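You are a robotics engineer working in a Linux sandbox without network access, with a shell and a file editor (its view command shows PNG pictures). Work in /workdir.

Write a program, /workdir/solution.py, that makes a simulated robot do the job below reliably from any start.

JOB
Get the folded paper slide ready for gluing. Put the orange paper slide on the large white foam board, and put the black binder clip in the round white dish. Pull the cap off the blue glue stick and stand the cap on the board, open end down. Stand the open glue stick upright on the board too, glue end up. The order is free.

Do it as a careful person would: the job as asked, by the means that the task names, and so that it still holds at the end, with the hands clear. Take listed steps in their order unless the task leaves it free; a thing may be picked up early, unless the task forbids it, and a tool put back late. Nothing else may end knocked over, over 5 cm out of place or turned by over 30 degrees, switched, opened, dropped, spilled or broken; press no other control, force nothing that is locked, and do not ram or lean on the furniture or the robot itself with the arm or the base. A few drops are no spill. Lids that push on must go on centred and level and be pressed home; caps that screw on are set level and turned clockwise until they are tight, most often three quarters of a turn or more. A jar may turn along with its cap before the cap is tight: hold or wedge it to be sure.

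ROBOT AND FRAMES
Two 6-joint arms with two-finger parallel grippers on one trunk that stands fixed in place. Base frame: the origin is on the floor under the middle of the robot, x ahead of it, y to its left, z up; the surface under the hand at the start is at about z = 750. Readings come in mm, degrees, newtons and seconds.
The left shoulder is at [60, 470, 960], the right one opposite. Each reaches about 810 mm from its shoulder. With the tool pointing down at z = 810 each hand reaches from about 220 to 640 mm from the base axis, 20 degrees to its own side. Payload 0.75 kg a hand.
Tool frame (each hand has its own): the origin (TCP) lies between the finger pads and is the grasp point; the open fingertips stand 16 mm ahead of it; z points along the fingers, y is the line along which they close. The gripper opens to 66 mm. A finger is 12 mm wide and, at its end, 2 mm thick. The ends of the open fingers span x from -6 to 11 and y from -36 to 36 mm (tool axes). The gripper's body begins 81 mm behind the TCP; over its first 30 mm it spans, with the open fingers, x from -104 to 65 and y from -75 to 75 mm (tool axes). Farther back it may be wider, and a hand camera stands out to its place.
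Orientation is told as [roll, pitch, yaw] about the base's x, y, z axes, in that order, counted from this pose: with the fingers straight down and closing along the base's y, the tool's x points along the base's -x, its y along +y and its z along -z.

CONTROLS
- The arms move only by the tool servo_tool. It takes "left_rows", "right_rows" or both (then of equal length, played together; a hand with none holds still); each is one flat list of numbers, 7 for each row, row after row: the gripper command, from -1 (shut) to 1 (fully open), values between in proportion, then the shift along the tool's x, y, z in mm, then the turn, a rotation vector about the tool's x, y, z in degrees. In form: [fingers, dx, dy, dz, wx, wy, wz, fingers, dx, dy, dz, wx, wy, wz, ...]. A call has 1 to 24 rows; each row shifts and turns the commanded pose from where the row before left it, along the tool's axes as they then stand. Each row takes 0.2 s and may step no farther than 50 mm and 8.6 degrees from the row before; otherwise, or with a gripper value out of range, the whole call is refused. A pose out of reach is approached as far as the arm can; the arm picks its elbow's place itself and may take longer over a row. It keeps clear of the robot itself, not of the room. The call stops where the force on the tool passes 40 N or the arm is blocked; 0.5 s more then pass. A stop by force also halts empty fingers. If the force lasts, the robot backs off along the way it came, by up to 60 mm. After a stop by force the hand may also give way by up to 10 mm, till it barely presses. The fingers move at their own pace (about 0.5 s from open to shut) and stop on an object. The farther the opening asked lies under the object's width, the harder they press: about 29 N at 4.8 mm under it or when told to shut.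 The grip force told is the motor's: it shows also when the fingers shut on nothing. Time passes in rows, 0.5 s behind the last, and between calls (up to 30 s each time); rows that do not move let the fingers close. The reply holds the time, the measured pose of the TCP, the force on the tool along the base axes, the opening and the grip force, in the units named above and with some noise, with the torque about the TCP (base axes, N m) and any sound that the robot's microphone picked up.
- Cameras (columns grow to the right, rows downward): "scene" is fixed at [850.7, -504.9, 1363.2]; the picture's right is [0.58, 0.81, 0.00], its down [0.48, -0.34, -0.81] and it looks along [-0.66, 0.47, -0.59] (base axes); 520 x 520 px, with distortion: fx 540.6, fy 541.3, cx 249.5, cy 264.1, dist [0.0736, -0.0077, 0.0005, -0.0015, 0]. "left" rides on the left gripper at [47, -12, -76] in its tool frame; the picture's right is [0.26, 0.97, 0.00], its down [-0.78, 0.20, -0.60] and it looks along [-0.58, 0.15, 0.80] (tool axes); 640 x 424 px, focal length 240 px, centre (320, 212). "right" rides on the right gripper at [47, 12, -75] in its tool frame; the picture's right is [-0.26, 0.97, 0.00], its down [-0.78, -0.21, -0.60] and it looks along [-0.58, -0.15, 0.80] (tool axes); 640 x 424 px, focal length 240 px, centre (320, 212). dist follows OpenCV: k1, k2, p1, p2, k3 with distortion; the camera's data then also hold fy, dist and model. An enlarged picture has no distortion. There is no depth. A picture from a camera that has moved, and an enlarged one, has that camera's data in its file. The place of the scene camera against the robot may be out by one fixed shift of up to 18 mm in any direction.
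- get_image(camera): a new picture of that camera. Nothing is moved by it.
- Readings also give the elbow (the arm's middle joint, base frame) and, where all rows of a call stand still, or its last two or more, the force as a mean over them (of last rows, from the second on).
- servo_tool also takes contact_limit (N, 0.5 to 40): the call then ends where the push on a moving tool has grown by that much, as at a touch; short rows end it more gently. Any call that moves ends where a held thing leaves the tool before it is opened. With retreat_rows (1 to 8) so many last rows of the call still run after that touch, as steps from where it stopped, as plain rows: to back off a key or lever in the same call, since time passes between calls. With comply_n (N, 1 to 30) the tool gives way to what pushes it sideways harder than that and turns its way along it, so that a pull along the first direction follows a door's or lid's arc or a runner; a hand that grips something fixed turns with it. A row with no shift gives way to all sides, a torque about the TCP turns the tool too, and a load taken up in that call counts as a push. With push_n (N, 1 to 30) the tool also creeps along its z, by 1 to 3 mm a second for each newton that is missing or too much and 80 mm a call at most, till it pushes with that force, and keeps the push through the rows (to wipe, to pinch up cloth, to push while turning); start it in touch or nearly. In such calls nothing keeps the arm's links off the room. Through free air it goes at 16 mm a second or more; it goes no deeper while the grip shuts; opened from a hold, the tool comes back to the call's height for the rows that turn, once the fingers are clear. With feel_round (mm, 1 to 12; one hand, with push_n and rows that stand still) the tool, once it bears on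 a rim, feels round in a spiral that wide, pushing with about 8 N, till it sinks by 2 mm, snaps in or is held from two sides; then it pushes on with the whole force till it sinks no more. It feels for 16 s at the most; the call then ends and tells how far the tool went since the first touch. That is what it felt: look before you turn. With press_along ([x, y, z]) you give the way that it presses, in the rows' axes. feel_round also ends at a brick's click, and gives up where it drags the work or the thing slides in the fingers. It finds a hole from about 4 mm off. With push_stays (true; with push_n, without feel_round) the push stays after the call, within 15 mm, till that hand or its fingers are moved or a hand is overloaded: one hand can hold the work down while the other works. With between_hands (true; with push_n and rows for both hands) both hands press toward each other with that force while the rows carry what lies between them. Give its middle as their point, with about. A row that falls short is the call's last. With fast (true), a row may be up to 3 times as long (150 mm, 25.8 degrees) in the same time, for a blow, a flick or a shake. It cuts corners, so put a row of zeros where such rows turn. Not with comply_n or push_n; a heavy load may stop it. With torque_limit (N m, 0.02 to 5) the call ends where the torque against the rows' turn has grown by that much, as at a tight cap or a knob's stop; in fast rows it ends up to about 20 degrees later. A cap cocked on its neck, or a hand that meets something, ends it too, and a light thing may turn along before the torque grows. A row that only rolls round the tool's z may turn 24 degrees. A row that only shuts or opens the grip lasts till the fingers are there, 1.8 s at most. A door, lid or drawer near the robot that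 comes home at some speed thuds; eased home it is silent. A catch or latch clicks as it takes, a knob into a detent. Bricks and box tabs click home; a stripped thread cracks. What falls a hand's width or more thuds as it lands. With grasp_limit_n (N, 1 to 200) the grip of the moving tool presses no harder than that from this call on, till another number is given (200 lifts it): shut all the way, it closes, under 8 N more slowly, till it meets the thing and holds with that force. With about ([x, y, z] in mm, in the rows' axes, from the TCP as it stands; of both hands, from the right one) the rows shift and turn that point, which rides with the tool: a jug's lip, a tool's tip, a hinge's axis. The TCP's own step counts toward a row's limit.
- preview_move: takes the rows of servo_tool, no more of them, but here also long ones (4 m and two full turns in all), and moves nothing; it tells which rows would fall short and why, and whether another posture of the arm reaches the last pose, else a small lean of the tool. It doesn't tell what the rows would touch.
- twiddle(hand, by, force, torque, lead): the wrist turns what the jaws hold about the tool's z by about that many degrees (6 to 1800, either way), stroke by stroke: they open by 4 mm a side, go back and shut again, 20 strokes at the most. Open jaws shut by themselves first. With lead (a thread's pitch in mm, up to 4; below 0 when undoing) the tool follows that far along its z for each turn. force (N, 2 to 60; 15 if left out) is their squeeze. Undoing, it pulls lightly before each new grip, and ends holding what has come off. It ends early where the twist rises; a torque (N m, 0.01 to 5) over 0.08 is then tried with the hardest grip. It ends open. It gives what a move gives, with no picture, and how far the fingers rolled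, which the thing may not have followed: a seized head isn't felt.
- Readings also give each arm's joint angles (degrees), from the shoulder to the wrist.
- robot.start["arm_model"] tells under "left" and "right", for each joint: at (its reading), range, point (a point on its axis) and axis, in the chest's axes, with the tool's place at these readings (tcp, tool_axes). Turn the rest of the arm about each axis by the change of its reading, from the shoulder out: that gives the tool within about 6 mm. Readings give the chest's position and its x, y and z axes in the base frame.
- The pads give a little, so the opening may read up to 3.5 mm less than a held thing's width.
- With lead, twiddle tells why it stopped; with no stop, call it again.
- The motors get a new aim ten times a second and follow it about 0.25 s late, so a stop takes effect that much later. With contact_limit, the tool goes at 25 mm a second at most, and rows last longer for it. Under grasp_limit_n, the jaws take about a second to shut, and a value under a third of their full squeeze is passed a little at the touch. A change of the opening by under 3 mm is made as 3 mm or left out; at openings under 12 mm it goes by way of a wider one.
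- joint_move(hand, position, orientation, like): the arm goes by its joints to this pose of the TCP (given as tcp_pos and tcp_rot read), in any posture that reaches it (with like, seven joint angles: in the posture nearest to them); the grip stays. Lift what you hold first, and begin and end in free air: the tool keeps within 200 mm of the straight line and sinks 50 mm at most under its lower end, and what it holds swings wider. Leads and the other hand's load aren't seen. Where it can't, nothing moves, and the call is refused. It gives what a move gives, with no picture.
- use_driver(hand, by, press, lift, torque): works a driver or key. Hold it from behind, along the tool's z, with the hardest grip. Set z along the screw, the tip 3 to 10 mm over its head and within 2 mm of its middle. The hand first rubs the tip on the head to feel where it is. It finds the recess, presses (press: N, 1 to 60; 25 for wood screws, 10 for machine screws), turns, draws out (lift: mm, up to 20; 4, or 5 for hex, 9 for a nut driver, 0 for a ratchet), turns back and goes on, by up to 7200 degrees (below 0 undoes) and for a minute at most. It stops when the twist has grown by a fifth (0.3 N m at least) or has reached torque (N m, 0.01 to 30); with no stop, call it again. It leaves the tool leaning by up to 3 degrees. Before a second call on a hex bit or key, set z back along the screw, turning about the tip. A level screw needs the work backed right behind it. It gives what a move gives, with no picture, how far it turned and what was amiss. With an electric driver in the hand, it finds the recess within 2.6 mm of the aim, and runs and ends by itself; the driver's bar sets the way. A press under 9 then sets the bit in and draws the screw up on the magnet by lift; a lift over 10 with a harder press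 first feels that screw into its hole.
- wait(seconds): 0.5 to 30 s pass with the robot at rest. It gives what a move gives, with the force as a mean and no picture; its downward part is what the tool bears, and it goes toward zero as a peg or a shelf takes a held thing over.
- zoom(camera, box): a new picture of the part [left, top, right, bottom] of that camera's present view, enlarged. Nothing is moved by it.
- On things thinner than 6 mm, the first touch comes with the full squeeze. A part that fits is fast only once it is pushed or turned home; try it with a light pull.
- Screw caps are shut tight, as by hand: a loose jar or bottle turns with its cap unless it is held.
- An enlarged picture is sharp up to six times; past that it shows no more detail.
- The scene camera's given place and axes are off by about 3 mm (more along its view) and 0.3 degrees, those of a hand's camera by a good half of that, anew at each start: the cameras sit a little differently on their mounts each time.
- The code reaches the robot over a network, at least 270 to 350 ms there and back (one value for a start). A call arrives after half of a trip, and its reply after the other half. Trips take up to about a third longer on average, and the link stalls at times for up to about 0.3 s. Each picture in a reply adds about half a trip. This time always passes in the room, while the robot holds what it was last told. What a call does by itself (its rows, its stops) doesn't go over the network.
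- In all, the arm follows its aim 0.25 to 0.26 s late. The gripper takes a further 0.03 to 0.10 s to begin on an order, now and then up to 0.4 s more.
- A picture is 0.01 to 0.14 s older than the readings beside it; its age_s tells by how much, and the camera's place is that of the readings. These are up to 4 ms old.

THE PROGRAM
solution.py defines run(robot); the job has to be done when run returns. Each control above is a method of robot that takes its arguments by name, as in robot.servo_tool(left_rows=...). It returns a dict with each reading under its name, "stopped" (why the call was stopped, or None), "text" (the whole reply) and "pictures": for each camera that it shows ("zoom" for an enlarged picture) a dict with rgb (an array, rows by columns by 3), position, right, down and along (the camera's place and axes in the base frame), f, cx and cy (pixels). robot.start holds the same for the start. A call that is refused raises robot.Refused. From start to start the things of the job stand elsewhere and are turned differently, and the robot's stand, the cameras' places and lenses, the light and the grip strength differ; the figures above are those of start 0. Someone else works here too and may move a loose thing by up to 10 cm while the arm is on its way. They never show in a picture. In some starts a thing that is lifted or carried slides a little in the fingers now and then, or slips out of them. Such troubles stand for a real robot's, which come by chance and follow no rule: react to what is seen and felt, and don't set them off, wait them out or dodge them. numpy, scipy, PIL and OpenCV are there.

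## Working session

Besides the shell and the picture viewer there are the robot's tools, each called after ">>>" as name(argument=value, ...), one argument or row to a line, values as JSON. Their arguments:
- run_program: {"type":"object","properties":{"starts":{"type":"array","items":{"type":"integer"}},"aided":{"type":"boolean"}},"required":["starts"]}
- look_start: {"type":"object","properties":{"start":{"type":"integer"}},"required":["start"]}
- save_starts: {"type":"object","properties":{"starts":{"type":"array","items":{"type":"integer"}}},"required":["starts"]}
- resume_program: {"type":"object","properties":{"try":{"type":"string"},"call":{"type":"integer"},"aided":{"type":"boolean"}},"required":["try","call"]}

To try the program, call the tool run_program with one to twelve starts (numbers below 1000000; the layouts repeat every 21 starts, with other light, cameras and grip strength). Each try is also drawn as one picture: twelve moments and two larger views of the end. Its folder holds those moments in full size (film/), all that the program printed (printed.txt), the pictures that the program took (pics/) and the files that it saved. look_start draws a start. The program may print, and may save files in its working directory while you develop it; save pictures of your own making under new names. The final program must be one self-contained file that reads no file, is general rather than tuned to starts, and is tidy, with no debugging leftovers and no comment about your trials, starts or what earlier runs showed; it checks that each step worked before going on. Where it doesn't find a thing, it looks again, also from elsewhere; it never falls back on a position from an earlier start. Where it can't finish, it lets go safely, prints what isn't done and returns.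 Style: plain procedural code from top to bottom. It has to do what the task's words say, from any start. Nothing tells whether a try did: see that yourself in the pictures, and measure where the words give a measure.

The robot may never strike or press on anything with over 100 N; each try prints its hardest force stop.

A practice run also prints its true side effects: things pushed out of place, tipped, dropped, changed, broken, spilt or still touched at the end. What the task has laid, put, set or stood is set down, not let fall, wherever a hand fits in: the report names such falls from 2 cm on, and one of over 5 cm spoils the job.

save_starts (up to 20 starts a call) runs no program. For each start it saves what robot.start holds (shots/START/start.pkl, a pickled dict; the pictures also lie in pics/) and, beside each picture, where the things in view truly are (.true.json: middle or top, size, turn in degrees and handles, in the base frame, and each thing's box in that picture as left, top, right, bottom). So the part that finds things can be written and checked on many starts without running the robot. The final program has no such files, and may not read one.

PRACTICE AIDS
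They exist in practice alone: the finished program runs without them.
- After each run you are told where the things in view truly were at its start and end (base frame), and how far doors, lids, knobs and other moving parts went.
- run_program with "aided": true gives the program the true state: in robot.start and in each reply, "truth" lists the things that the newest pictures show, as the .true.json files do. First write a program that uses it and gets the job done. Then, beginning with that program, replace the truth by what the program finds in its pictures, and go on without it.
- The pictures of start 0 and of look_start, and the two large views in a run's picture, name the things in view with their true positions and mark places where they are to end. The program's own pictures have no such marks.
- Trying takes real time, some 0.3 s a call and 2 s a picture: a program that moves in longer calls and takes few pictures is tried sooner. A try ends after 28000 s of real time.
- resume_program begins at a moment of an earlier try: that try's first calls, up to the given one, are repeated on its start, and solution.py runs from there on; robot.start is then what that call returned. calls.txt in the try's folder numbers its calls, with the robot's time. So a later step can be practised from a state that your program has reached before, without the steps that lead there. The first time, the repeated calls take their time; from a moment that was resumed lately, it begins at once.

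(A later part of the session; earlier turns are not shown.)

```bash
cd /workdir; ls; cat build.sh; cat src/30_handling.py 2>/dev/null || cat 30_handling.py
```

```text
an1.py
an2.py
an3.py
an4.py
an5.py
build.sh
cal0.pkl
devlib.py
dv.py
ed.py
final_a.py
final_b.py
lg.py
lint.py
mkfault.py
mont.py
msk.py
pics
reach.py
reg0.pkl
replay.py
runs
shots
show.py
solution.py
src
src_v1
src_v2
src_v3
src_v4
src_v5
start0
t1.py
tab.py
v1.py
v2.py
v3.py
v4.py
v5.py
v6.py
vis.py
zfree.py
#!/bin/bash
if [ -n "$1" ]; then cat src/[0-9]*.py src/$1 > solution.py
else cat src/[0-9]*.py | grep -vE '^\s*(note\(|STATE\.append)' > solution.py; fi


# ---------------------------------------------------------------- room to move

def between(a, b, count):
    return np.linspace(np.array(a, float), np.array(b, float), count)


def hand_cloud(opening):
    """Points on the outside of a hand, in tool axes."""
    blades = finger_parts(opening)[:2]
    edges = [between(blade[a], blade[b], 12) for blade in blades for a, b in ((0, 3), (0, 4), (1, 2), (1, 5))]
    rail = [between((x, -75, z), (x, 75, z), 9) for x in (-30, 30) for z in (-81, -110)]
    cameras = [between((-104, y, z), (65, y, z), 10) for y in (-32, 0, 32) for z in (-81, -110)]
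    return np.vstack(edges + rail + cameras + finger_parts(opening)[2:])


def room_round(state, points, skip=()):
    """How far these points keep from the robot's plinth and from the known things, but for those to skip."""
    room = np.maximum(points[:, 0] - PLINTH[0], points[:, 2] - PLINTH[1]).min()
    for name, place in state["places"].items():
        if name != "board" and name not in skip:
            corners = corners_of(name, *place)
            outline = corners[cv2.convexHull(np.float32(corners[:, :2]), returnPoints=False)[:, 0], :2]
            room = min(room, np.maximum(outside_by(outline, points[:, :2]), points[:, 2] - corners[:, 2].max()).min())
    return room


def hand_fits(state, hand, tcp, axes, opening, skip, room=4.0):
    """Whether a hand reaches a pose, has room there and can draw back from it."""
    cloud = hand_cloud(opening) @ axes.T + tcp
    if cloud[cloud @ axes[:, 2] < tcp @ axes[:, 2] - 40, 2].min() < TABLE + 10:
        return False
    to_wrist = tcp - HAND_LENGTH * axes[:, 2] - state[hand]["shoulder"]
    if any(np.linalg.norm(to_wrist - back * axes[:, 2]) > REACH for back in (0, 60)):
        return False
    if any(room_round(state, cloud - back * axes[:, 2], skip) < room for back in (0, 30, 60, 100)):
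        return False
    far = tcp - LOOK_BACK * axes[:, 2]
    above = at_height(far, max(far[2], CLEAR))
    return all(posture_for(state, hand, point, axes) is not None for point in (tcp, far, above))


def park(state, hand):
    point = np.array([280.0, np.sign(state[hand]["shoulder"][1]) * 440, 1000])
    if np.linalg.norm(pose_of(state, hand)[0] - point) > 20:
        travel(state, hand, point, attitude(-point[1] / 44))


def other(hand):
    return HANDS[hand == "left"]


# ---------------------------------------------------------------- finding

def misgiving(state, hand, tcp, axes):
    """An added cost for poses like those from which a thing was not made out, as may happen in glare."""
    return 80 * sum(np.linalg.norm(tcp - point) < 60 and np.linalg.norm(turn_between(axes, turned)) < 25
                    for point, turned in state[hand]["bad_poses"])


def look_at(state, point, distance=150.0, tilts=(0, 15, 30), across=None):
    """A view of a place past all known things, from the nearer hand or across an earlier view; or None."""
    ways = []
    for hand, tilt, swerve in itertools.product([across["camera"]] if across else HANDS, tilts, range(-90, 91, 30)):
        shoulder = state[hand]["shoulder"]
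        axes = attitude(heading_of(point - shoulder) + swerve, tilt)
        tcp = at_height(point, TABLE + 25) + axes @ [28, 0, -distance]
        sight = between(at_height(point, TABLE + 10), tcp + axes @ state[hand]["camera_place"], 20)
        cost = 40 * tilts.index(tilt) + abs(swerve) / 4 + apart(point, shoulder) / 5 + misgiving(state, hand, tcp, axes)
        cost += 100 * (room_round(state, sight, ["dish", "clip"] if in_dish(state, point) else []) < 12)
        if across:
            cost += 150 * (level(heading_of(sight[-1] - point)) @ level(heading_of(across["position"] - point))) ** 2
        ways.append((cost, hand, tcp, axes))
    for _, hand, tcp, axes in sorted(ways, key=lambda way: way[0]):
        if room_round(state, hand_cloud(WIDE) @ axes.T + tcp) > 30 and posture_for(state, hand, tcp, axes) is not None:
            park(state, other(hand))
            travel(state, hand, tcp, axes)
            if state[hand]["opening"] < WIDE and state[hand]["held"] is None:
                grip(state, hand, WIDE)
            return look(state, hand)
    return None


def best_fit(state, views, names, near, within=140.0):
    """The best fit among the named things, as (name, place, overlap)."""
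    fits = [(name, *fit) for name in names for fit in spot(state, views, name, near, within)] if all(views) else []
    return max(fits, key=lambda fit: fit[2], default=(None, None, 0.0))


def confirm(state, names, point):
    """Look at a place from close by. Notes and returns the name of the thing that is there, or None.

    From one side a round thing that lies can look like one that stands, so it is looked at from two.
    """
    tilts = (35, 20, 0) if names[0] in ROUND else (0, 15, 30)
    for _ in range(3):
        views = [look_at(state, point, 220.0 if "board" in names else 150.0, tilts)]
        name, place, overlap = best_fit(state, views, names, point)
        note(names, point, name, place, overlap)
        if overlap < (0.25 if name in ROUND else 0.5):
            break
        seen_from, point = point, middle_of(name, place)
        if apart(point, seen_from) < 35:
            break
    if name in ROUND and overlap >= 0.25:
        views.append(look_at(state, point, 150.0, tilts, views[0]))
        name, place, overlap = best_fit(state, views, names, point)
        note("both", name, place, overlap)
    if overlap < (0.58 if name in ROUND else 0.68):
        for view in filter(None, views):
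            hand = view["camera"]
            state[hand]["bad_poses"].append(forward(state[hand], view["q"], error_of(state, hand))[:2])
        return None
    state["places"][name] = right_way_round(state, views, place) if name == "cap" else place
    return name


def hints(state, names):
    """Places where a thing may be, each view being taken only when those before it gave nothing."""
    for hand in HANDS:
        park(state, hand)
    for point in [None] + [np.array([x, y, TABLE]) for y in (0, 220, -220, -400) for x in (340, 540)]:
        view = snap(state, "scene") if point is None else look_at(state, point, 240.0)
        fits = [(name, *fit) for name in names for fit in spot(state, [view], name)] if view else []
        for name, place, overlap in sorted(fits, key=lambda fit: -fit[2])[:3]:
            if overlap > 0.5:
                yield middle_of(name, place)


def find(state, *names):
    """Find a thing, in one of its forms, where it was last seen or else anywhere. Returns the form's name.

    Where it is not found, the hands go on keeping clear of its last place.
    """
    known = {name: state["places"].pop(name) for name in names if name in state["places"]}
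    last = [middle_of(name, place) for name, place in known.items()]
    last += [state["lost"].pop(name) for name in names if name in state["lost"]]
    try:
        for point in itertools.chain(last, hints(state, names)):
            name = confirm(state, names, point)
            if name is not None:
                return name
        raise Failed("the %s is not to be found" % names[0])
    except Failed:
        state["places"].update(known)
        raise


# ---------------------------------------------------------------- taking and setting down

def grips_on(state, name):
    """Ways to take a thing where it is, as (cost, TCP, tool axes)."""
    point, axes = state["places"][name]
    if name == "slide":
        yaw = heading_of(axes[:, 0])
        ways = [(abs(along - 6) + tilt / 2 + abs(lean - 30) / 2, (along, side * 16.3, 13.6 + 0.16 * along), 15.5,
                 attitude(yaw + flip, tilt, -side * lean * (-1 if flip else 1)))
                for along in (6, -8, 20, -22) for side in (-1, 1) for flip in (0, 180) for tilt in (0, 15, 30)
                for lean in (30, 15)]
    elif name == "clip":
        yaw = heading_of(axes[:, 0])
        ways = [(tilt ** 2 / 100 + skew ** 2 / 12 + abs(lean) * 2, (2, 0, 5), 14,
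                 attitude(yaw + flip + skew, tilt, lean))
                for flip in (0, 180) for tilt in (0, 10, 20, 30, 40, 50, -15) for skew in (0, -10, 10, -18, 18, -26, 26)
                for lean in (0, -8, 8)]
    elif lies((point, axes)):
        ways = [(abs(tilt + 35) / 2, (0, 0, LYING_GRIP[name]), PAD[2], attitude(heading_of(axes[:, 2]) + flip, tilt))
                for flip in (0, 180) for tilt in (-35, -30, 0, 20, 40)]
    elif stands((point, axes)):
        ways = [((45 - tilt) / 2, (0, 0, GRIP_HEIGHT[name]), PAD[2], attitude(heading, tilt))
                for heading in range(-180, 180, 15) for tilt in (45, 30, 15, 0)]
    else:
        ways = [(0, (0, 0, 10), PAD[2], attitude(heading, tilt))
                for heading in range(-180, 180, 15) for tilt in (55, -35)]
    grips = []
    for cost, hold, depth, tool in ways:
        tcp = point + axes @ hold - tool @ [PAD[0], 0, depth]
        tips = np.vstack([blade[:2] for blade in finger_parts(WIDTH[name])[:2]]) @ tool.T + tcp
        ground = max(ground_at(state, name, tips.mean(0) + side * OPENING[name] * tool[:, 1]) for side in (-0.6, 0.6))
        grips.append((cost, tcp + max(0.0, ground + 1.5 - tips[:, 2].min()) * UP, tool))
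    return grips


def in_tool(place, tcp, axes):
    return axes.T @ (place[0] - tcp), axes.T @ place[1]


def release_pose(state, name, held, axes, goal):
    """The tool pose nearest to these axes that rests a held thing at the goal. In the dish the fingers point down."""
    point, into_dish = goal[0], name == "clip" and in_dish(state, goal[0])
    axes = swing(-axes[:, 2] if into_dish else axes @ held[1][:, 2], goal[1][:, 2]) @ axes
    corners = corners_of(name, axes @ held[0], axes @ held[1])
    middle = axes[:, 0] if into_dish else axes @ held[0] if name in ROUND else (corners.min(0) + corners.max(0)) / 2
    return at_height(point - middle, ground_at(state, name, point) - corners[:, 2].min()), axes


def carry_path(state, hand, name, held, start, end, q):
    """Joint postures that carry a thing from one tool pose to above another, low but clear of all; or None."""
    cloud = np.vstack([hand_cloud(WIDTH[name]), corners_of(name, *held)])
    spin = turn_between(start[1], end[1])
    count = int(max(apart(start[0], end[0]) / 12, np.linalg.norm(spin) / 4)) + 1
    poses, heights = [], []
    for share in np.arange(count + 1) / count:
        tcp, axes = start[0] + share * (end[0] - start[0]), turn(share * spin) @ start[1]
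        points = cloud @ axes.T + at_height(tcp, 0)
        z = TABLE + 5 + CARRY_HEIGHT[name] - points[:, 2].min()
        while room_round(state, points + z * UP, [name]) < min(10, 3 + apart(tcp, start[0]), 3 + apart(tcp, end[0])):
            z += 4
        poses.append((tcp, axes))
        heights.append(z)
    heights = np.maximum(heights, [start[0][2]] + [0] * count)
    heights = [max(z - 8 * max(0, abs(i - k) - 1) for k, z in enumerate(heights)) for i in range(count + 1)]
    rise = [(at_height(start[0], z), start[1]) for z in np.arange(start[0][2] + 4, heights[0], 6)]
    path, arm = [], state[hand]
    for tcp, axes in rise + [(at_height(tcp, z), axes) for (tcp, axes), z in zip(poses, heights)]:
        q = inverse(arm, tcp, axes, q, error_of(state, hand))
        if q is None or q[4] < 8 or np.any(q < arm["range"][:, 0] + 3) or np.any(q > arm["range"][:, 1] - 3):
            return None
        path.append(q)
    return path


def good_end(state, hand, name, held, tcp, axes, point):
    """Whether a thing that is let go at this tool pose has room, and is on the board wholly or not at all."""
    corners = corners_of(name, tcp + axes @ held[0], axes @ held[1])
    skip = [name, "dish"] if name == "clip" and in_dish(state, point) else [name]
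    clear = on_board(state, corners, 12) or not any(on_board(state, corner, -10) for corner in corners[::5])
    return (clear and room_round(state, corners, skip) > 18 and (name == "slide" or abs(axes[2, 1]) < 0.3)
            and hand_fits(state, hand, tcp, axes, OPENING[name], skip))


def pull_poses(state, point):
    """Tool poses at which the right hand holds the tube of a stick that stands here and the left its cap, or None."""
    for heading in (90, 75, 60, 105, 45):
        poses = {}
        for hand, axes, height in (("right", attitude(heading, 57), 33),
                                   ("left", attitude(-90, 45), GRIP_HEIGHT["shut stick"])):
            tcp = at_height(point, ground_at(state, "shut stick", point) + height) - axes @ PAD
            if hand_fits(state, hand, tcp, axes, OPENING["shut stick"], ["shut stick"]):
                poses[hand] = tcp, axes
        if len(poses) == 2:
            return poses
    return None


def goals_for(state, name):
    """The places where a thing may end, the best first. The shut stick goes only where both hands can open it."""
    support, spots = DESTINATION[name]
    if support not in state["places"]:
        return []
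    point, axes = state["places"][support]
    axes = turn([0, 0, wrap(heading_of(axes[:, 0]), 180)])
    points = [point + axes @ [x, y, 0] for x, y in spots]
    return [(point, STANDING) for point in points if name != "shut stick" or pull_poses(state, point)]


def stopovers(state, name):
    """Places on the table that both hands reach, away from where the thing is."""
    points = sorted((np.array([x, y, TABLE]) for x in (340, 390, 440) for y in (-80, -40, 0, 40)),
                    key=lambda point: apart(point, (390, -20)))
    return [(point, STANDING) for point in points if apart(point, state["places"][name][0]) > 30]


def lying_places(state, name):
    """Places where a round thing can be laid so that a hand can then stand it up; first those that allow a turn."""
    points = [state["places"][name][0]] + [point for point, _ in stopovers(state, name)[::4]]
    places = [(at_height(point, ground_at(state, name, point) + 10.5), turn([0, 0, yaw]) @ LYING)
              for point in points for yaw in range(0, 360, 30)] if name in ROUND else []
    goals = goals_for(state, name)[:3] + stopovers(state, name)[:3]
    able = [bool(plan_grip(dict(state, places={**state["places"], name: place}), name, goals)) for place in places]
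    leeway = {i: sum(able[i - i % 12 + (i + side) % 12] for side in (-1, 1)) for i in np.flatnonzero(able)}
    return [places[i] for i in sorted(leeway, key=leeway.get, reverse=True)]


def plan_carry(state, hand, name, held, start, q, goals):
    """The first goal that a held thing can be carried to from a tool pose, as (goal, tool axes, path); or None."""
    for goal, spin in itertools.product(goals, sorted(range(-180, 180, 20), key=abs)):
        end = release_pose(state, name, held, turn([0, 0, spin]) @ start[1], goal)
        path = good_end(state, hand, name, held, *end, goal[0]) and carry_path(state, hand, name, held, start, end, q)
        if path:
            return goal, end[1], path
    return None


def plan_grip(state, name, goals):
    """The easiest grip with which a thing can be taken to one of the goals, as (hand, TCP, tool axes); or None."""
    ways, grips = [], grips_on(state, name) if goals else []
    for hand, (cost, tcp, axes) in itertools.product(HANDS, grips):
        shoulder = state[hand]["shoulder"]
        twist = abs(wrap(heading_of(np.cross(axes[:, 1], UP)) + np.sign(shoulder[1]) * 60))
        cost += twist / 8 + max(apart(tcp, shoulder), apart(goals[0][0], shoulder)) / 10
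        ways.append((cost + misgiving(state, hand, tcp, axes), hand, tcp, axes))
    ways.sort(key=lambda way: way[0])
    fitting = (way[1:] for way in ways if hand_fits(state, *way[1:], OPENING[name], [name]))
    for hand, tcp, axes in itertools.islice(fitting, 40):
        held = in_tool(state["places"][name], tcp, axes)
        if plan_carry(state, hand, name, held, (tcp, axes), posture_for(state, hand, tcp, axes), goals):
            return hand, tcp, axes
    return None


def take(state, hand, name, tcp, axes):
    """Close in on a thing, measuring its place on the way, and grip it."""
    for back in (LOOK_BACK, 45.0, 0.0):
        if back == LOOK_BACK:
            travel(state, hand, tcp - back * axes[:, 2], axes)
            grip(state, hand, WIDE)
        else:
            line(state, hand, tcp - back * axes[:, 2], axes, step=12)
        settle(state, hand, tcp - back * axes[:, 2], axes, within=1.0 if back == 0 else 2.5)
        if back == 0:
            break
        before = state["places"][name]
        place, overlap = refit(state, look(state, hand), name)
        note(hand, back, name, place, overlap, "other", pose_of(state, other(hand))[0])
        if overlap < 0.6 or apart(middle_of(name, place), middle_of(name, before)) > 15:
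            state[hand]["bad_poses"].append((tcp, axes))
            raise Failed("the %s does not show where it was" % name)
        state["places"][name] = place
        tcp, axes = regrip(state, name, before, tcp, axes)
        if back < LOOK_BACK:
            grip(state, hand, OPENING[name])
    opening = grip(state, hand, 0)
    note("gripped", opening, pose_of(state, hand)[0] - tcp)
    if abs(opening - WIDTH[name]) > 4.5:
        raise Failed("the fingers did not close on the %s" % name)
    held = in_tool(state["places"][name], tcp if name in ROUND else pose_of(state, hand)[0], axes)
    state[hand]["held"] = name, held


def regrip(state, name, before, tcp, axes):
    """A tool pose that was meant for a thing's earlier place, moved along to its present one."""
    place = state["places"][name]
    axis = 2 if lies(place) else 0
    spin = turn([0, 0, wrap(heading_of(place[1][:, axis]) - heading_of(before[1][:, axis]), 180)])
    return middle_of(name, place) + spin @ (tcp - middle_of(name, before)), spin @ axes


def check_hold(state, hand):
    """Make sure that the thing is still in the fingers, and note how it sits there. Returns the hand's view."""
    name = state[hand]["held"][0]
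    view = snap(state, hand)
    if abs(state["now"][hand + "_opening"] - WIDTH[name]) > 4.5 or (name == "slide" and share_shown(state, view) < 0.5):
        lose(state, hand)
    if name in ROUND:
        place, overlap = fit_held(state, view)
        note("held", name, place[0] - state[hand]["held"][1][0], turn_between(state[hand]["held"][1][1], place[1]), overlap)
        if overlap > 0.7:
            state[hand]["held"] = name, place
    return view


def goal_stays(state, view, name, goal):
    """Whether the dish or the board still shows where the goal is."""
    if name == "clip" and in_dish(state, goal):
        place, score = spot_dish(state, view, goal, 12)
        note("dish", place, score)
        return score > 0.4 and apart(place[0], goal) < 6
    if name == "clip" or not on_board(state, goal):
        return True
    ring = np.array([at_height(goal, TABLE + 5) + 22 * level(angle) for angle in range(0, 360, 10)])
    bare = share_of(view, camera_of(state, view), colours_of(view)["wood"], ring)
    note("bare", bare)
    return bare < 0.35


def follow_goal(state, hand, view, support):
    """Find the dish or the board after it has been moved, if need be by lifting the hand with its load."""
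    print("the %s has been moved" % support)
    near = state["places"][support][0]
    _, place, overlap = max((best_fit(state, [each], [support], near) for each in (view, snap(state, "scene"))),
                            key=lambda fit: fit[2])
    note("moved", support, place, overlap)
    if overlap > 0.68:
        state["places"][support] = place
    else:
        line(state, hand, at_height(pose_of(state, hand)[0], CLEAR + 50))
        find(state, support)


def open_and_leave(state, hand):
    """Open the fingers, note where the thing is left, and draw the hand back."""
    arm = state[hand]
    tcp, axes = pose_of(state, hand)
    if arm["held"] is not None:
        name, (point, turned) = arm["held"]
        state["places"][name], arm["held"] = (tcp + axes @ point, axes @ turned), None
        grip(state, hand, WIDTH[name] + 8 if in_dish(state, tcp) else OPENING[name])
    elif arm["opening"] == 0:
        grip(state, hand, state["now"][hand + "_opening"] + 12)
    if tcp[2] < CLEAR - 10:
        line(state, hand, tcp - 30 * axes[:, 2] + 3 * UP, axes, step=6, learn=False)
        line(state, hand, tcp - LOOK_BACK * axes[:, 2], axes)


def carry(state, hand, fallbacks):
    """Carry the held thing to above a goal of its own, or else of these. Returns that goal and the tool's axes."""
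    for _ in range(3):
        park(state, other(hand))
        name, held = state[hand]["held"]
        goals = goals_for(state, name) + fallbacks
        plan = plan_carry(state, hand, name, held, pose_of(state, hand), state[hand]["q"], goals)
        if plan is None:
            break
        goal, axes, path = plan
        note("carry", name, goal, axes[:, 2])
        follow(state, hand, path[:4])
        check_hold(state, hand)
        follow(state, hand, path[3:])
        view = check_hold(state, hand)
        if goal_stays(state, view, name, goal[0]):
            return goal, axes
        follow_goal(state, hand, view, DESTINATION[name][0])
    raise Failed("there is no way to carry the %s" % name)


def set_down(state, hand, fallbacks):
    """Carry the held thing to a goal, rest it there and let go."""
    goal, axes = carry(state, hand, fallbacks)
    name, held = state[hand]["held"]
    tcp, axes = release_pose(state, name, held, axes, goal)
    settle(state, hand, at_height(tcp, pose_of(state, hand)[0][2]), axes, within=2.0)
    line(state, hand, tcp + 8 * UP, axes, step=8)
    check_hold(state, hand)
    tcp, axes = release_pose(state, name, state[hand]["held"][1], axes, goal)
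    settle(state, hand, tcp + 6 * UP, axes, within=2.0)
    line(state, hand, tcp + (1.5 if in_dish(state, goal[0]) else -1.5) * UP, axes, step=3, learn=False)
    note("down", pose_of(state, hand)[0] - tcp)
    check_hold(state, hand)
    open_and_leave(state, hand)
    state["laid"].add(name)


def move(state, name):
    """Set a thing down where it is to end or, where no hand can do that, where the next grip will be better."""
    for places in (goals_for, stopovers, lying_places):
        goals = places(state, name)
        plan = plan_grip(state, name, goals)
        if plan is not None:
            break
    else:
        raise Failed("no hand can get at the %s" % name)
    hand, tcp, axes = plan
    note("plan", name, hand, tcp, axes[:, 2], places.__name__)
    fallbacks = stopovers(state, name) if places is goals_for else goals
    park(state, other(hand))
    take(state, hand, name, tcp, axes)
    state["laid"].discard(name)
    set_down(state, hand, fallbacks)
```

View /workdir/runs/028_start4006/film.png

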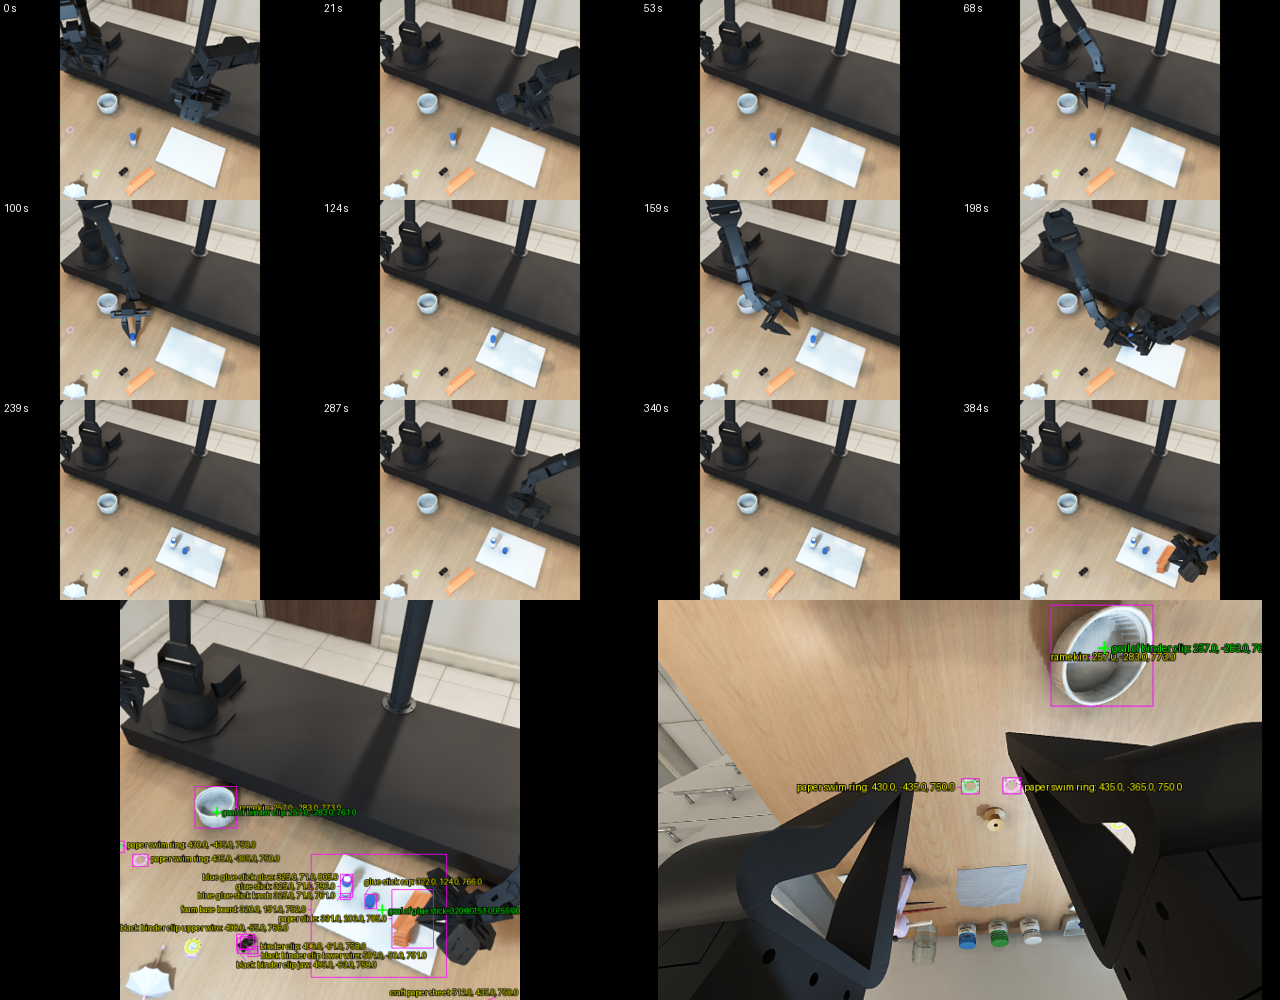

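```bash
cd /workdir; cat src/40_job.py; cat src/25_things.py
```

```text
# ---------------------------------------------------------------- the job

def pull_apart(state):
    """Load the hands against each other, up and down, until the cap comes off. Tells whether it did."""
    rest = {hand: state[hand]["aim"].copy() for hand in HANDS}
    per_newton = {hand: np.degrees(side * chain(state[hand], state[hand]["q"])[2][2] / 1000 / STIFFNESS)
                  for hand, side in zip(HANDS, (1, -1))}

    def spread():
        return pose_of(state, "left")[0][2] - pose_of(state, "right")[0][2]

    before, load = spread(), {}
    for force in range(6, 60, 3):
        load.update({hand: force for hand in HANDS if hand == "left" or spread() - before < 3})
        if not send(state, {hand: [rest[hand] + load[hand] * per_newton[hand]] * 2 for hand in HANDS}):
            break
        note(force, spread() - before, *[state["now"][hand + "_contact_force"] for hand in HANDS])
        if spread() - before > 15:
            break
    off = spread() - before > 15
    send(state, {hand: [rest[hand]] * 3 for hand in (("right",) if off else HANDS)})
    return off


def uncap(state, poses):
    """Hold the stick down with the right hand, pull the cap off with the left and stand it on the board."""
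    park(state, "left")
    before = state["places"]["shut stick"]
    take(state, "right", "shut stick", *poses["right"])
    note("R0", pose_of(state, "right")[0])
    take(state, "left", "shut stick", *regrip(state, "shut stick", before, *poses["left"]))
    note("R1", pose_of(state, "right")[0])
    if not pull_apart(state):
        raise Failed("the cap did not come off")
    _, (point, axes) = state["left"]["held"]
    state["left"]["held"] = "cap", (point + 60 * axes[:, 2], axes)
    state["right"]["held"] = "open stick", state["right"]["held"][1]
    state["places"]["open stick"], state["opened"] = state["places"].pop("shut stick"), True
    if "shut stick" in state["laid"]:
        state["laid"].add("open stick")
    line(state, "left", pose_of(state, "left")[0] + 10 * UP, step=8)
    note("R2", pose_of(state, "right")[0])
    check_hold(state, "left")
    note("R3", pose_of(state, "right")[0])
    open_and_leave(state, "right")
    set_down(state, "left", stopovers(state, "open stick"))


def is_on_board(state, name):
    """Whether a thing has been set down and stands wholly on the board."""
    place = state["places"][name]
    return name in state["laid"] and stands(place) and on_board(state, corners_of(name, *place), 3)


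def clip_is_in_dish(state):
    middle = state["places"]["dish"][0]
    view = look_at(state, middle)
    if view is None or not shows_wires(state, view):
        return False
    state["places"]["clip"] = middle + 8 * UP, STANDING
    return True


def see_to(state, name):
    """Look at a thing and take the next step with it. Tells whether none is left."""
    survey(state)
    find(state, DESTINATION[name][0])
    if name == "clip" and clip_is_in_dish(state):
        return True
    name = find(state, name, "shut stick") if name == "open stick" and not state["opened"] else find(state, name)
    place = state["places"][name]
    if name == "shut stick":
        ready = stands(place) and (is_on_board(state, name) or not goals_for(state, name))
        poses = ready and pull_poses(state, place[0])
        if poses:
            uncap(state, poses)
            return False
    elif name != "clip" and is_on_board(state, name):
        return True
    move(state, name)
    return False


def is_open(state):
    return state["opened"] or "open stick" in state["places"]


def survey(state):
    """With the hands out of the way, note where the larger things are, as far as they are new or have moved."""
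    for hand in HANDS:
        park(state, hand)
    view = snap(state, "scene")
    names = ["dish", "slide", "clip"] + ([] if is_open(state) else ["shut stick"])
    if "board" not in state["places"]:
        names.insert(0, "board")
    for name in names:
        known = middle_of(name, state["places"][name]) if name in state["places"] else None
        fits = [(place, overlap) for place, overlap in spot(state, [view], name, known) if overlap > 0.65]
        if fits and (known is None or all(apart(middle_of(name, place), known) > 15 for place, _ in fits)):
            note("survey", name, *fits[0])
            state["places"][name] = max(fits, key=lambda fit: fit[1] + 0.1 * stands(fit[0]))[0]


def get_ready(state):
    """Map the table, calibrate both arms on it and see where the things are."""
    map_table(state)
    for hand in HANDS:
        views = [as_view(state, hand, state["robot"].start["pictures"][hand])]
        park(state, hand)
        views.append(snap(state, hand))
        fit_fingers(state, hand, views)
        for view in views:
            calibrate(state, view)
    survey(state)


def put_aside(state, hand):
    """Lower the held thing onto the nearest free place."""
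    name, held = state[hand]["held"]
    tcp, axes = pose_of(state, hand)
    corners = corners_of(name, tcp + axes @ held[0], axes @ held[1])
    cloud = np.vstack([corners, hand_cloud(WIDTH[name]) @ axes.T + tcp])
    for aside in [radius * level(angle) for radius in (0, 30, 60) for angle in range(0, 360, 45)]:
        down = (ground_at(state, name, corners.mean(0) + aside) - corners[:, 2].min()) * UP
        if down[2] > -3:
            return
        if all(room_round(state, cloud + aside + share * down, [name]) > 4 for share in (0, 0.5, 1)):
            line(state, hand, tcp + aside, axes, step=8)
            line(state, hand, tcp + aside + down, axes, step=6, learn=False)
            return


def let_go(state):
    """Rest whatever the hands hold, open them and draw them back."""
    for hand in HANDS:
        held = state[hand]["held"]
        if held and not state[other(hand)]["held"] and abs(state["now"][hand + "_opening"] - WIDTH[held[0]]) < 4.5:
            put_aside(state, hand)
        open_and_leave(state, hand)


def attempt(state, step, *arguments):
    """Take a step. Where it goes wrong, say so and let go. Returns what the step returns, else None."""
    for action, given in ((step, arguments), (let_go, ()), (let_go, ())):
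        try:
            return action(state, *given)
        except (Failed, state["robot"].Refused, ValueError, cv2.error) as trouble:
            print(trouble)
    return None


def finish(state, name):
    """Work at one part of the job. Tells whether it is done.

    After two failures running the other parts go first, as their things may be in the way.
    """
    results = []
    while state["tries"][name] > 0 and results[-2:] != [None, None] and (name != "cap" or is_open(state)):
        results.append(attempt(state, see_to, name))
        if results[-1]:
            return True
        state["tries"][name] -= 1
    return False


def run(robot):
    state = new_state(robot)
    STATE.append(state)
    attempt(state, get_ready)
    for name in ("dish", "slide", "clip"):      # the hands are to keep clear of them from the first
        if name not in state["places"]:
            attempt(state, find, name)
    tries = undone = None
    while tries != state["tries"]:      # until a whole round finds nothing more to do
        tries = dict(state["tries"])
        undone = [part for name, part in PARTS.items() if not finish(state, name)]
    for hand in HANDS:
        attempt(state, park, hand)
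    print("not done: " + "; ".join(undone) if undone else "all done")


# ---------------------------------------------------------------- the things

def drum(radius, low, high, top_radius=None):
    ring = np.array([level(angle) for angle in range(0, 360, 15)])
    return np.vstack([ring * radius + low * UP, ring * (top_radius or radius) + high * UP])


def mirrored(corners):
    return np.array([(x, side * y, z) for x, y, z in corners for side in (-1, 1)], float)


# Each thing's colour and its convex parts as (corners, coloured), from the middle of its foot. The main part is first.
TUBE = [(drum(10, 0, 12), False), (drum(10, 12, 17), True), (drum(10, 17, 53), False)]
SHAPES = {
    "board": ("white", [(mirrored([(x, 120, z) for x in (-85, 85) for z in (0, 5)]), True)]),
    "dish": ("pale", [(drum(42, 0, 46, 44.5), True)]),
    "slide": ("orange", [(mirrored([(-63, 14, 0), (-64.5, 19.5, 8.5), (36, 14, 16), (34.5, 19, 24.5)]), True),
                         (mirrored([(36, 14, 16), (46, 14, 0), (58, 14, 0), (57, 14, 16)]), True)]),
    "clip": ("black", [(mirrored([(-9.5, 16, 0), (-9.5, 16, 2), (9.5, 16, 0), (7.5, 16, 13.5)]), True)]),
    "shut stick": ("blue", [(drum(10.2, 53, 83, 10.5), True)] + TUBE),
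    "open stick": ("blue", [(drum(10, 53, 70, 8.2), True), (drum(6.5, 69.9, 70), False)] + TUBE),
    "cap": ("blue", [(drum(10.5, 0, 23), True)]),
}
CLIP_WIRES = mirrored([(9, 7, 0), (20, 8, 0), (28, 5, 0), (12, 7, 14), (22, 6, 24)])
ROUND = ("shut stick", "open stick", "cap")
STANDING, LYING = np.eye(3), turn([0, 90, 0])
WORK_BOX = (200, 700, -470, 420)
BLACK_DEPTHS = (0.6, 0.8, 1.0, 1.2)


def placed(name, point, axes):
    return [(corners @ axes.T + point, coloured) for corners, coloured in SHAPES[name][1]]


def corners_of(name, point, axes):
    parts = [corners for corners, _ in SHAPES[name][1]] + ([CLIP_WIRES] if name == "clip" else [])
    return np.vstack(parts) @ axes.T + point


def middle_of(name, place):
    return place[0] + place[1] @ SHAPES[name][1][0][0].mean(0)


def stands(place):
    return place[1][2, 2] > 0.9


def lies(place):
    return abs(place[1][2, 2]) < 0.5


def on_board(state, points, margin=0.0):
    if "board" not in state["places"]:
        return False
    middle, axes = state["places"]["board"]
    return bool(np.all(np.abs((points - middle) @ axes)[..., :2] < [85 - margin, 120 - margin]))


def in_dish(state, point):
    return "dish" in state["places"] and apart(point, state["places"]["dish"][0]) < 36


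def ground_at(state, name, point):
    """Height of what a thing rests on at this place."""
    if name != "board" and on_board(state, point):
        return TABLE + 5
    return TABLE + 8 if name == "clip" and in_dish(state, point) else TABLE


def covered_by(view, camera, corners):
    """Mask of a convex body."""
    blank = np.zeros(view["rgb"].shape[:2], np.uint8)
    return cv2.fillConvexPoly(blank, np.int32(hull_of(view, camera, corners)), 1) > 0


def grown(corners, factor):
    return corners.mean(0) + factor * (corners - corners.mean(0))


def stands_out(view, camera, corners):
    """Whether a body shows much darker than what is round it, as shade does not; from 0 to 1."""
    darkness, body = colours_of(view)["darkness"], covered_by(view, camera, corners)
    border = covered_by(view, camera, grown(corners, 1.5)) & ~body & open_sight(view)
    if not (body.any() and border.any()):
        return 0.0
    return np.clip((np.median(darkness[body]) - np.percentile(darkness[border], 70)) / 0.45, 0, 1)


def sights_of(state, view, name):
    """What a view shows of a thing's colour. Black is taken at several depths, as shade comes near it."""
    colours, camera, seen = colours_of(view), camera_of(state, view), open_sight(view)
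    twin = {"cap": "open stick", "open stick": "cap"}.get(name)
    if twin in state["places"]:
        for corners, coloured in placed(twin, *state["places"][twin]):
            seen &= ~covered_by(view, camera, grown(corners, 1.35 if coloured else 1.0))
    if name == "board":
        seen &= colours["white"] | ~(colours["pale"] | colours["black"])
    masks = [colours[SHAPES[name][0]]]
    if name == "cap":
        masks = [masks[0] | colours["hollow"] & (cv2.dilate(np.uint8(masks[0]), np.ones((21, 21), np.uint8)) > 0)]
    if name == "clip":
        masks = [filled(colours["darkness"] * seen > depth, 5 if "mount" in view else 3) > 0 for depth in BLACK_DEPTHS]
    return [(view, camera, mask & seen, seen) for mask in masks]


def fit_resting(state, sights, name, point, rest, blurs=(0.06, 0.0)):
    """Fit a thing that rests with about these axes, its main part near a point. Returns its place and the overlap."""
    corners = corners_of(name, np.zeros(3), rest)
    ground = ground_at(state, name, point - middle_of(name, (0, rest)) + corners.mean(0)) - corners[:, 2].min()
    fallen = lies((point, rest))

    def place(figures):
        axes = turn([0, 0, figures[2]]) @ rest if len(figures) > 2 else rest
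        return at_height(figures[:2] - middle_of(name, (0, axes))[:2], ground), axes

    figures = np.r_[point[:2], [0.0] if fallen or name not in ROUND else []]
    figures, overlap = fit_outline(sights, lambda guess: placed(name, *place(guess)), figures, blurs,
                                   least_seen=0.85 if fallen else 0.6)
    if name == "clip" and blurs:
        overlap *= stands_out(*sights[0][:2], placed(name, *place(figures))[0][0])
    return place(figures), overlap - (0.06 / len(sights) if fallen else 0)


def fit_likeliest(state, sights, name, starts, count):
    """Fits from the few of these starts, each (point, axes), that overlap best as they are."""
    ranked = sorted(starts, key=lambda start: -fit_resting(state, sights, name, *start, ())[1])
    return [fit_resting(state, sights, name, *start) for start in ranked[:count]]


def blob_place(view, camera, body, middle, area):
    """The place on the table where a body would show as this blob, or None. A flat view tells the range by size."""
    ray, centre = rays_of(view, camera, middle)[0], body.mean(0)

    def area_at(point):
        return cv2.contourArea(hull_of(view, camera, body - centre + point).astype(np.float32))

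    point = meet_level(camera[0], ray, TABLE + centre[2])
    if ray[2] > -0.25 * np.linalg.norm(ray):
        point = camera[0] + 300 * ray * np.sqrt(area_at(camera[0] + 300 * ray) / area)
    inside = WORK_BOX[0] < point[0] < WORK_BOX[1] and WORK_BOX[2] < point[1] < WORK_BOX[3]
    if inside and abs(point[2] - TABLE - centre[2]) < 25 and 0.15 < area / (area_at(point) + 1) < 2.5:
        return at_height(point, TABLE)
    return None


def spot_dish(state, view, near, within):
    """The place where a pale ring as wide and as high as the dish's rim shows best, and how much of it does."""
    box, step, edge = WORK_BOX, 2, 50
    if near is not None:
        box, step = (near[0] - within, near[0] + within, near[1] - within, near[1] + within), 1
    grid = table_grid(np.add(box, [-edge, edge, -edge, edge]))[::step, ::step] + np.float32(46 * UP)
    pixels = project(view, camera_of(state, view), grid).astype(np.float32)
    colours = colours_of(view)
    seen = open_sight(view)
    light, warmth, pale, hidden = (cv2.remap(np.float32(layer), pixels[..., 0], pixels[..., 1], cv2.INTER_LINEAR)
                                   for layer in (colours["light"], colours["warmth"], colours["pale"] & seen, ~seen))
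    edge, shown, due = edge // step, 0, 0

    def ring(layer, radius, angle):
        i, j = edge + np.int32(np.round(radius / step * level(angle)[:2]))
        return layer[i:layer.shape[0] - 2 * edge + i, j:layer.shape[1] - 2 * edge + j]

    for angle in range(0, 360, 10):
        rim = ring(light, 42.5, angle)
        outer = np.maximum(rim - ring(light, 48, angle), ring(warmth, 48, angle) - ring(warmth, 42.5, angle))
        inner = rim - ring(light, 37, angle)
        shown = shown + ring(pale, 42.5, angle) * (np.clip(outer / 0.2, 0, 1) + np.clip(inner / 0.15, 0, 1)) / 2
        due = due + 1 - ring(hidden, 42.5, angle)
    score = shown / np.maximum(due, 24)
    i, j = np.unravel_index(cv2.GaussianBlur(score, (0, 0), 1.5 / step).argmax(), score.shape)
    return (at_height(grid[edge + i, edge + j], TABLE), STANDING), float(score[i, j])


def spot(state, views, name, near=None, within=140.0):
    """Fits of a thing to these views, anywhere on the table or near a point, as (place, overlap); the best first."""
    if name == "dish":
        return [spot_dish(state, views[0], near, within)]
    fits, rests = [], (STANDING, LYING) if name in ROUND else (STANDING,)
    for sights, rest in itertools.product(zip(*(sights_of(state, view, name) for view in views)), rests):
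        body = SHAPES[name][1][0][0] @ rest.T - corners_of(name, np.zeros(3), rest)[:, 2].min() * UP
        yaws = [0] if rest is STANDING and name in ROUND else range(0, 360, 20)
        for view, camera, mask, _ in sights:
            solid = cv2.morphologyEx(filled(mask), cv2.MORPH_OPEN, np.ones((3, 3), np.uint8))
            _, _, stats, middles = cv2.connectedComponentsWithStats(solid)
            for area, middle in zip(stats[1:, cv2.CC_STAT_AREA], middles[1:]):
                point = blob_place(view, camera, body, middle, area) if area > 25 else None
                if point is None or (name == "clip" and in_dish(state, point)):
                    continue
                if near is None or apart(point, near) < within:
                    points = [point + nearer * level(heading_of(camera[0] - point)) for nearer in (0, 6, 12, 18)]
                    starts = [(point, turn([0, 0, yaw]) @ rest) for point in points for yaw in yaws]
                    fits += fit_likeliest(state, sights, name, starts, 1 + len(yaws) // 4)
    distinct = []
    for place, overlap in sorted(fits, key=lambda fit: -fit[1]):
        if all(apart(place[0], better[0]) > 25 for better, _ in distinct):
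            distinct.append((place, overlap))
    return distinct


def refit(state, view, name):
    """Fit a thing in a view, starting from its known place. Returns its place and the overlap.

    A hand comes at the standing stick almost level, where its size tells the range better than its foot does.
    So its height is left open.
    """
    place = state["places"][name]
    points = [middle_of(name, place) + [x, y, 0] for x in (0, -7, 7) for y in (0, -7, 7)]
    rests = [turn([0, 0, yaw]) @ place[1] for yaw in ((0, 180) if name == "clip" else (0,))]
    sights = sights_of(state, view, name)
    fits = [fit for sight in sights for rest in rests
            for fit in fit_likeliest(state, [sight], name, [(point, rest) for point in points], 1)]
    place, overlap = max(fits, key=lambda fit: fit[1])
    if name == "shut stick" and stands(place):
        shift, better = fit_outline(sights, lambda guess: placed(name, place[0] + guess, place[1]), np.zeros(3))
        note("free", place[0], overlap, shift, better)
        if abs(shift[2]) < 12 and better > 0.8:
            return (place[0] + shift, place[1]), better
    return place, overlap


def right_way_round(state, views, place):
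    """A cap's place, turned end for end if the black of its hollow shows so: its outline is the same both ways."""
    point, axes = place
    evidence = 0.0
    for view, (end, sign) in itertools.product(views, ((0, 1), (23, -1))):
        camera = camera_of(state, view)
        ray = point + end * axes[:, 2] - camera[0]
        facing = sign * axes[:, 2] @ ray / np.linalg.norm(ray)
        if facing > 0.2:
            black = share_of(view, camera, colours_of(view)["hollow"], drum(2, end, end, 5) @ axes.T + point)
            note("hollow", end, facing, black)
            evidence += sign * facing * (black - 0.35)
    return place if evidence >= 0 else (point + 23 * axes[:, 2], axes @ turn([180, 0, 0]))


def shows_wires(state, view):
    """Whether the clip's wires show in the dish as thin bright lines; the shade of its wall makes none."""
    camera, middle = camera_of(state, view), state["places"]["dish"][0]
    grid = table_grid((-40, 41, -40, 41)) + np.float32(at_height(middle, 14))
    pixels = project(view, camera, grid).astype(np.float32)
    light = cv2.remap(colours_of(view)["light"], pixels[..., 0], pixels[..., 1], cv2.INTER_LINEAR)
    lines = cv2.morphologyEx(light, cv2.MORPH_TOPHAT, np.ones((7, 7), np.uint8)) > 0.25
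    for z, radius in ((14, 30), (46, 36)):
        off_middle = meet_level(camera[0], grid - camera[0], TABLE + z) - middle
        lines &= np.linalg.norm(off_middle[..., :2], axis=-1) < radius
    note("wires", lines.sum())
    return lines.sum() > 45


def fit_held(state, view):
    """The place in tool axes of a held round thing, which may have slid or swung in the fingers, and the overlap."""
    name, (point, axes) = state[view["camera"]]["held"]
    sight = view, view["mount"], *sights_of(state, view, name)[0][2:]

    def place(figures):
        along, aside, twist = figures[0] * axes[:, 2], [0, figures[1], 0], turn([0, figures[2], 0])
        return PAD + aside + twist @ (point + along - PAD), twist @ axes

    stay = np.array([0.15, 0.15, 1.0 if name == "cap" else 0.15])
    figures, overlap = fit_outline([sight], lambda guess: placed(name, *place(guess)), np.zeros(3), stay=stay)
    return place(figures * [1, 0, 1]), overlap


def share_of(view, camera, mask, points):
    """The share of the points in open sight at which a mask is set."""
    pixels = np.int32(project(view, camera, points))
    columns, rows = pixels[np.all((pixels >= 0) & (pixels < mask.shape[::-1]), axis=1)].T
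    return mask[rows, columns][open_sight(view)[rows, columns]].sum() / max(open_sight(view)[rows, columns].sum(), 1)


def share_shown(state, view):
    """How much of the held thing's colour shows where it should."""
    name, held = state[view["camera"]]["held"]
    corners = placed(name, *held)[0][0]
    inside = np.random.default_rng(0).dirichlet(np.ones(len(corners)), 400) @ corners
    return share_of(view, view["mount"], colours_of(view)[SHAPES[name][0]], inside)
```

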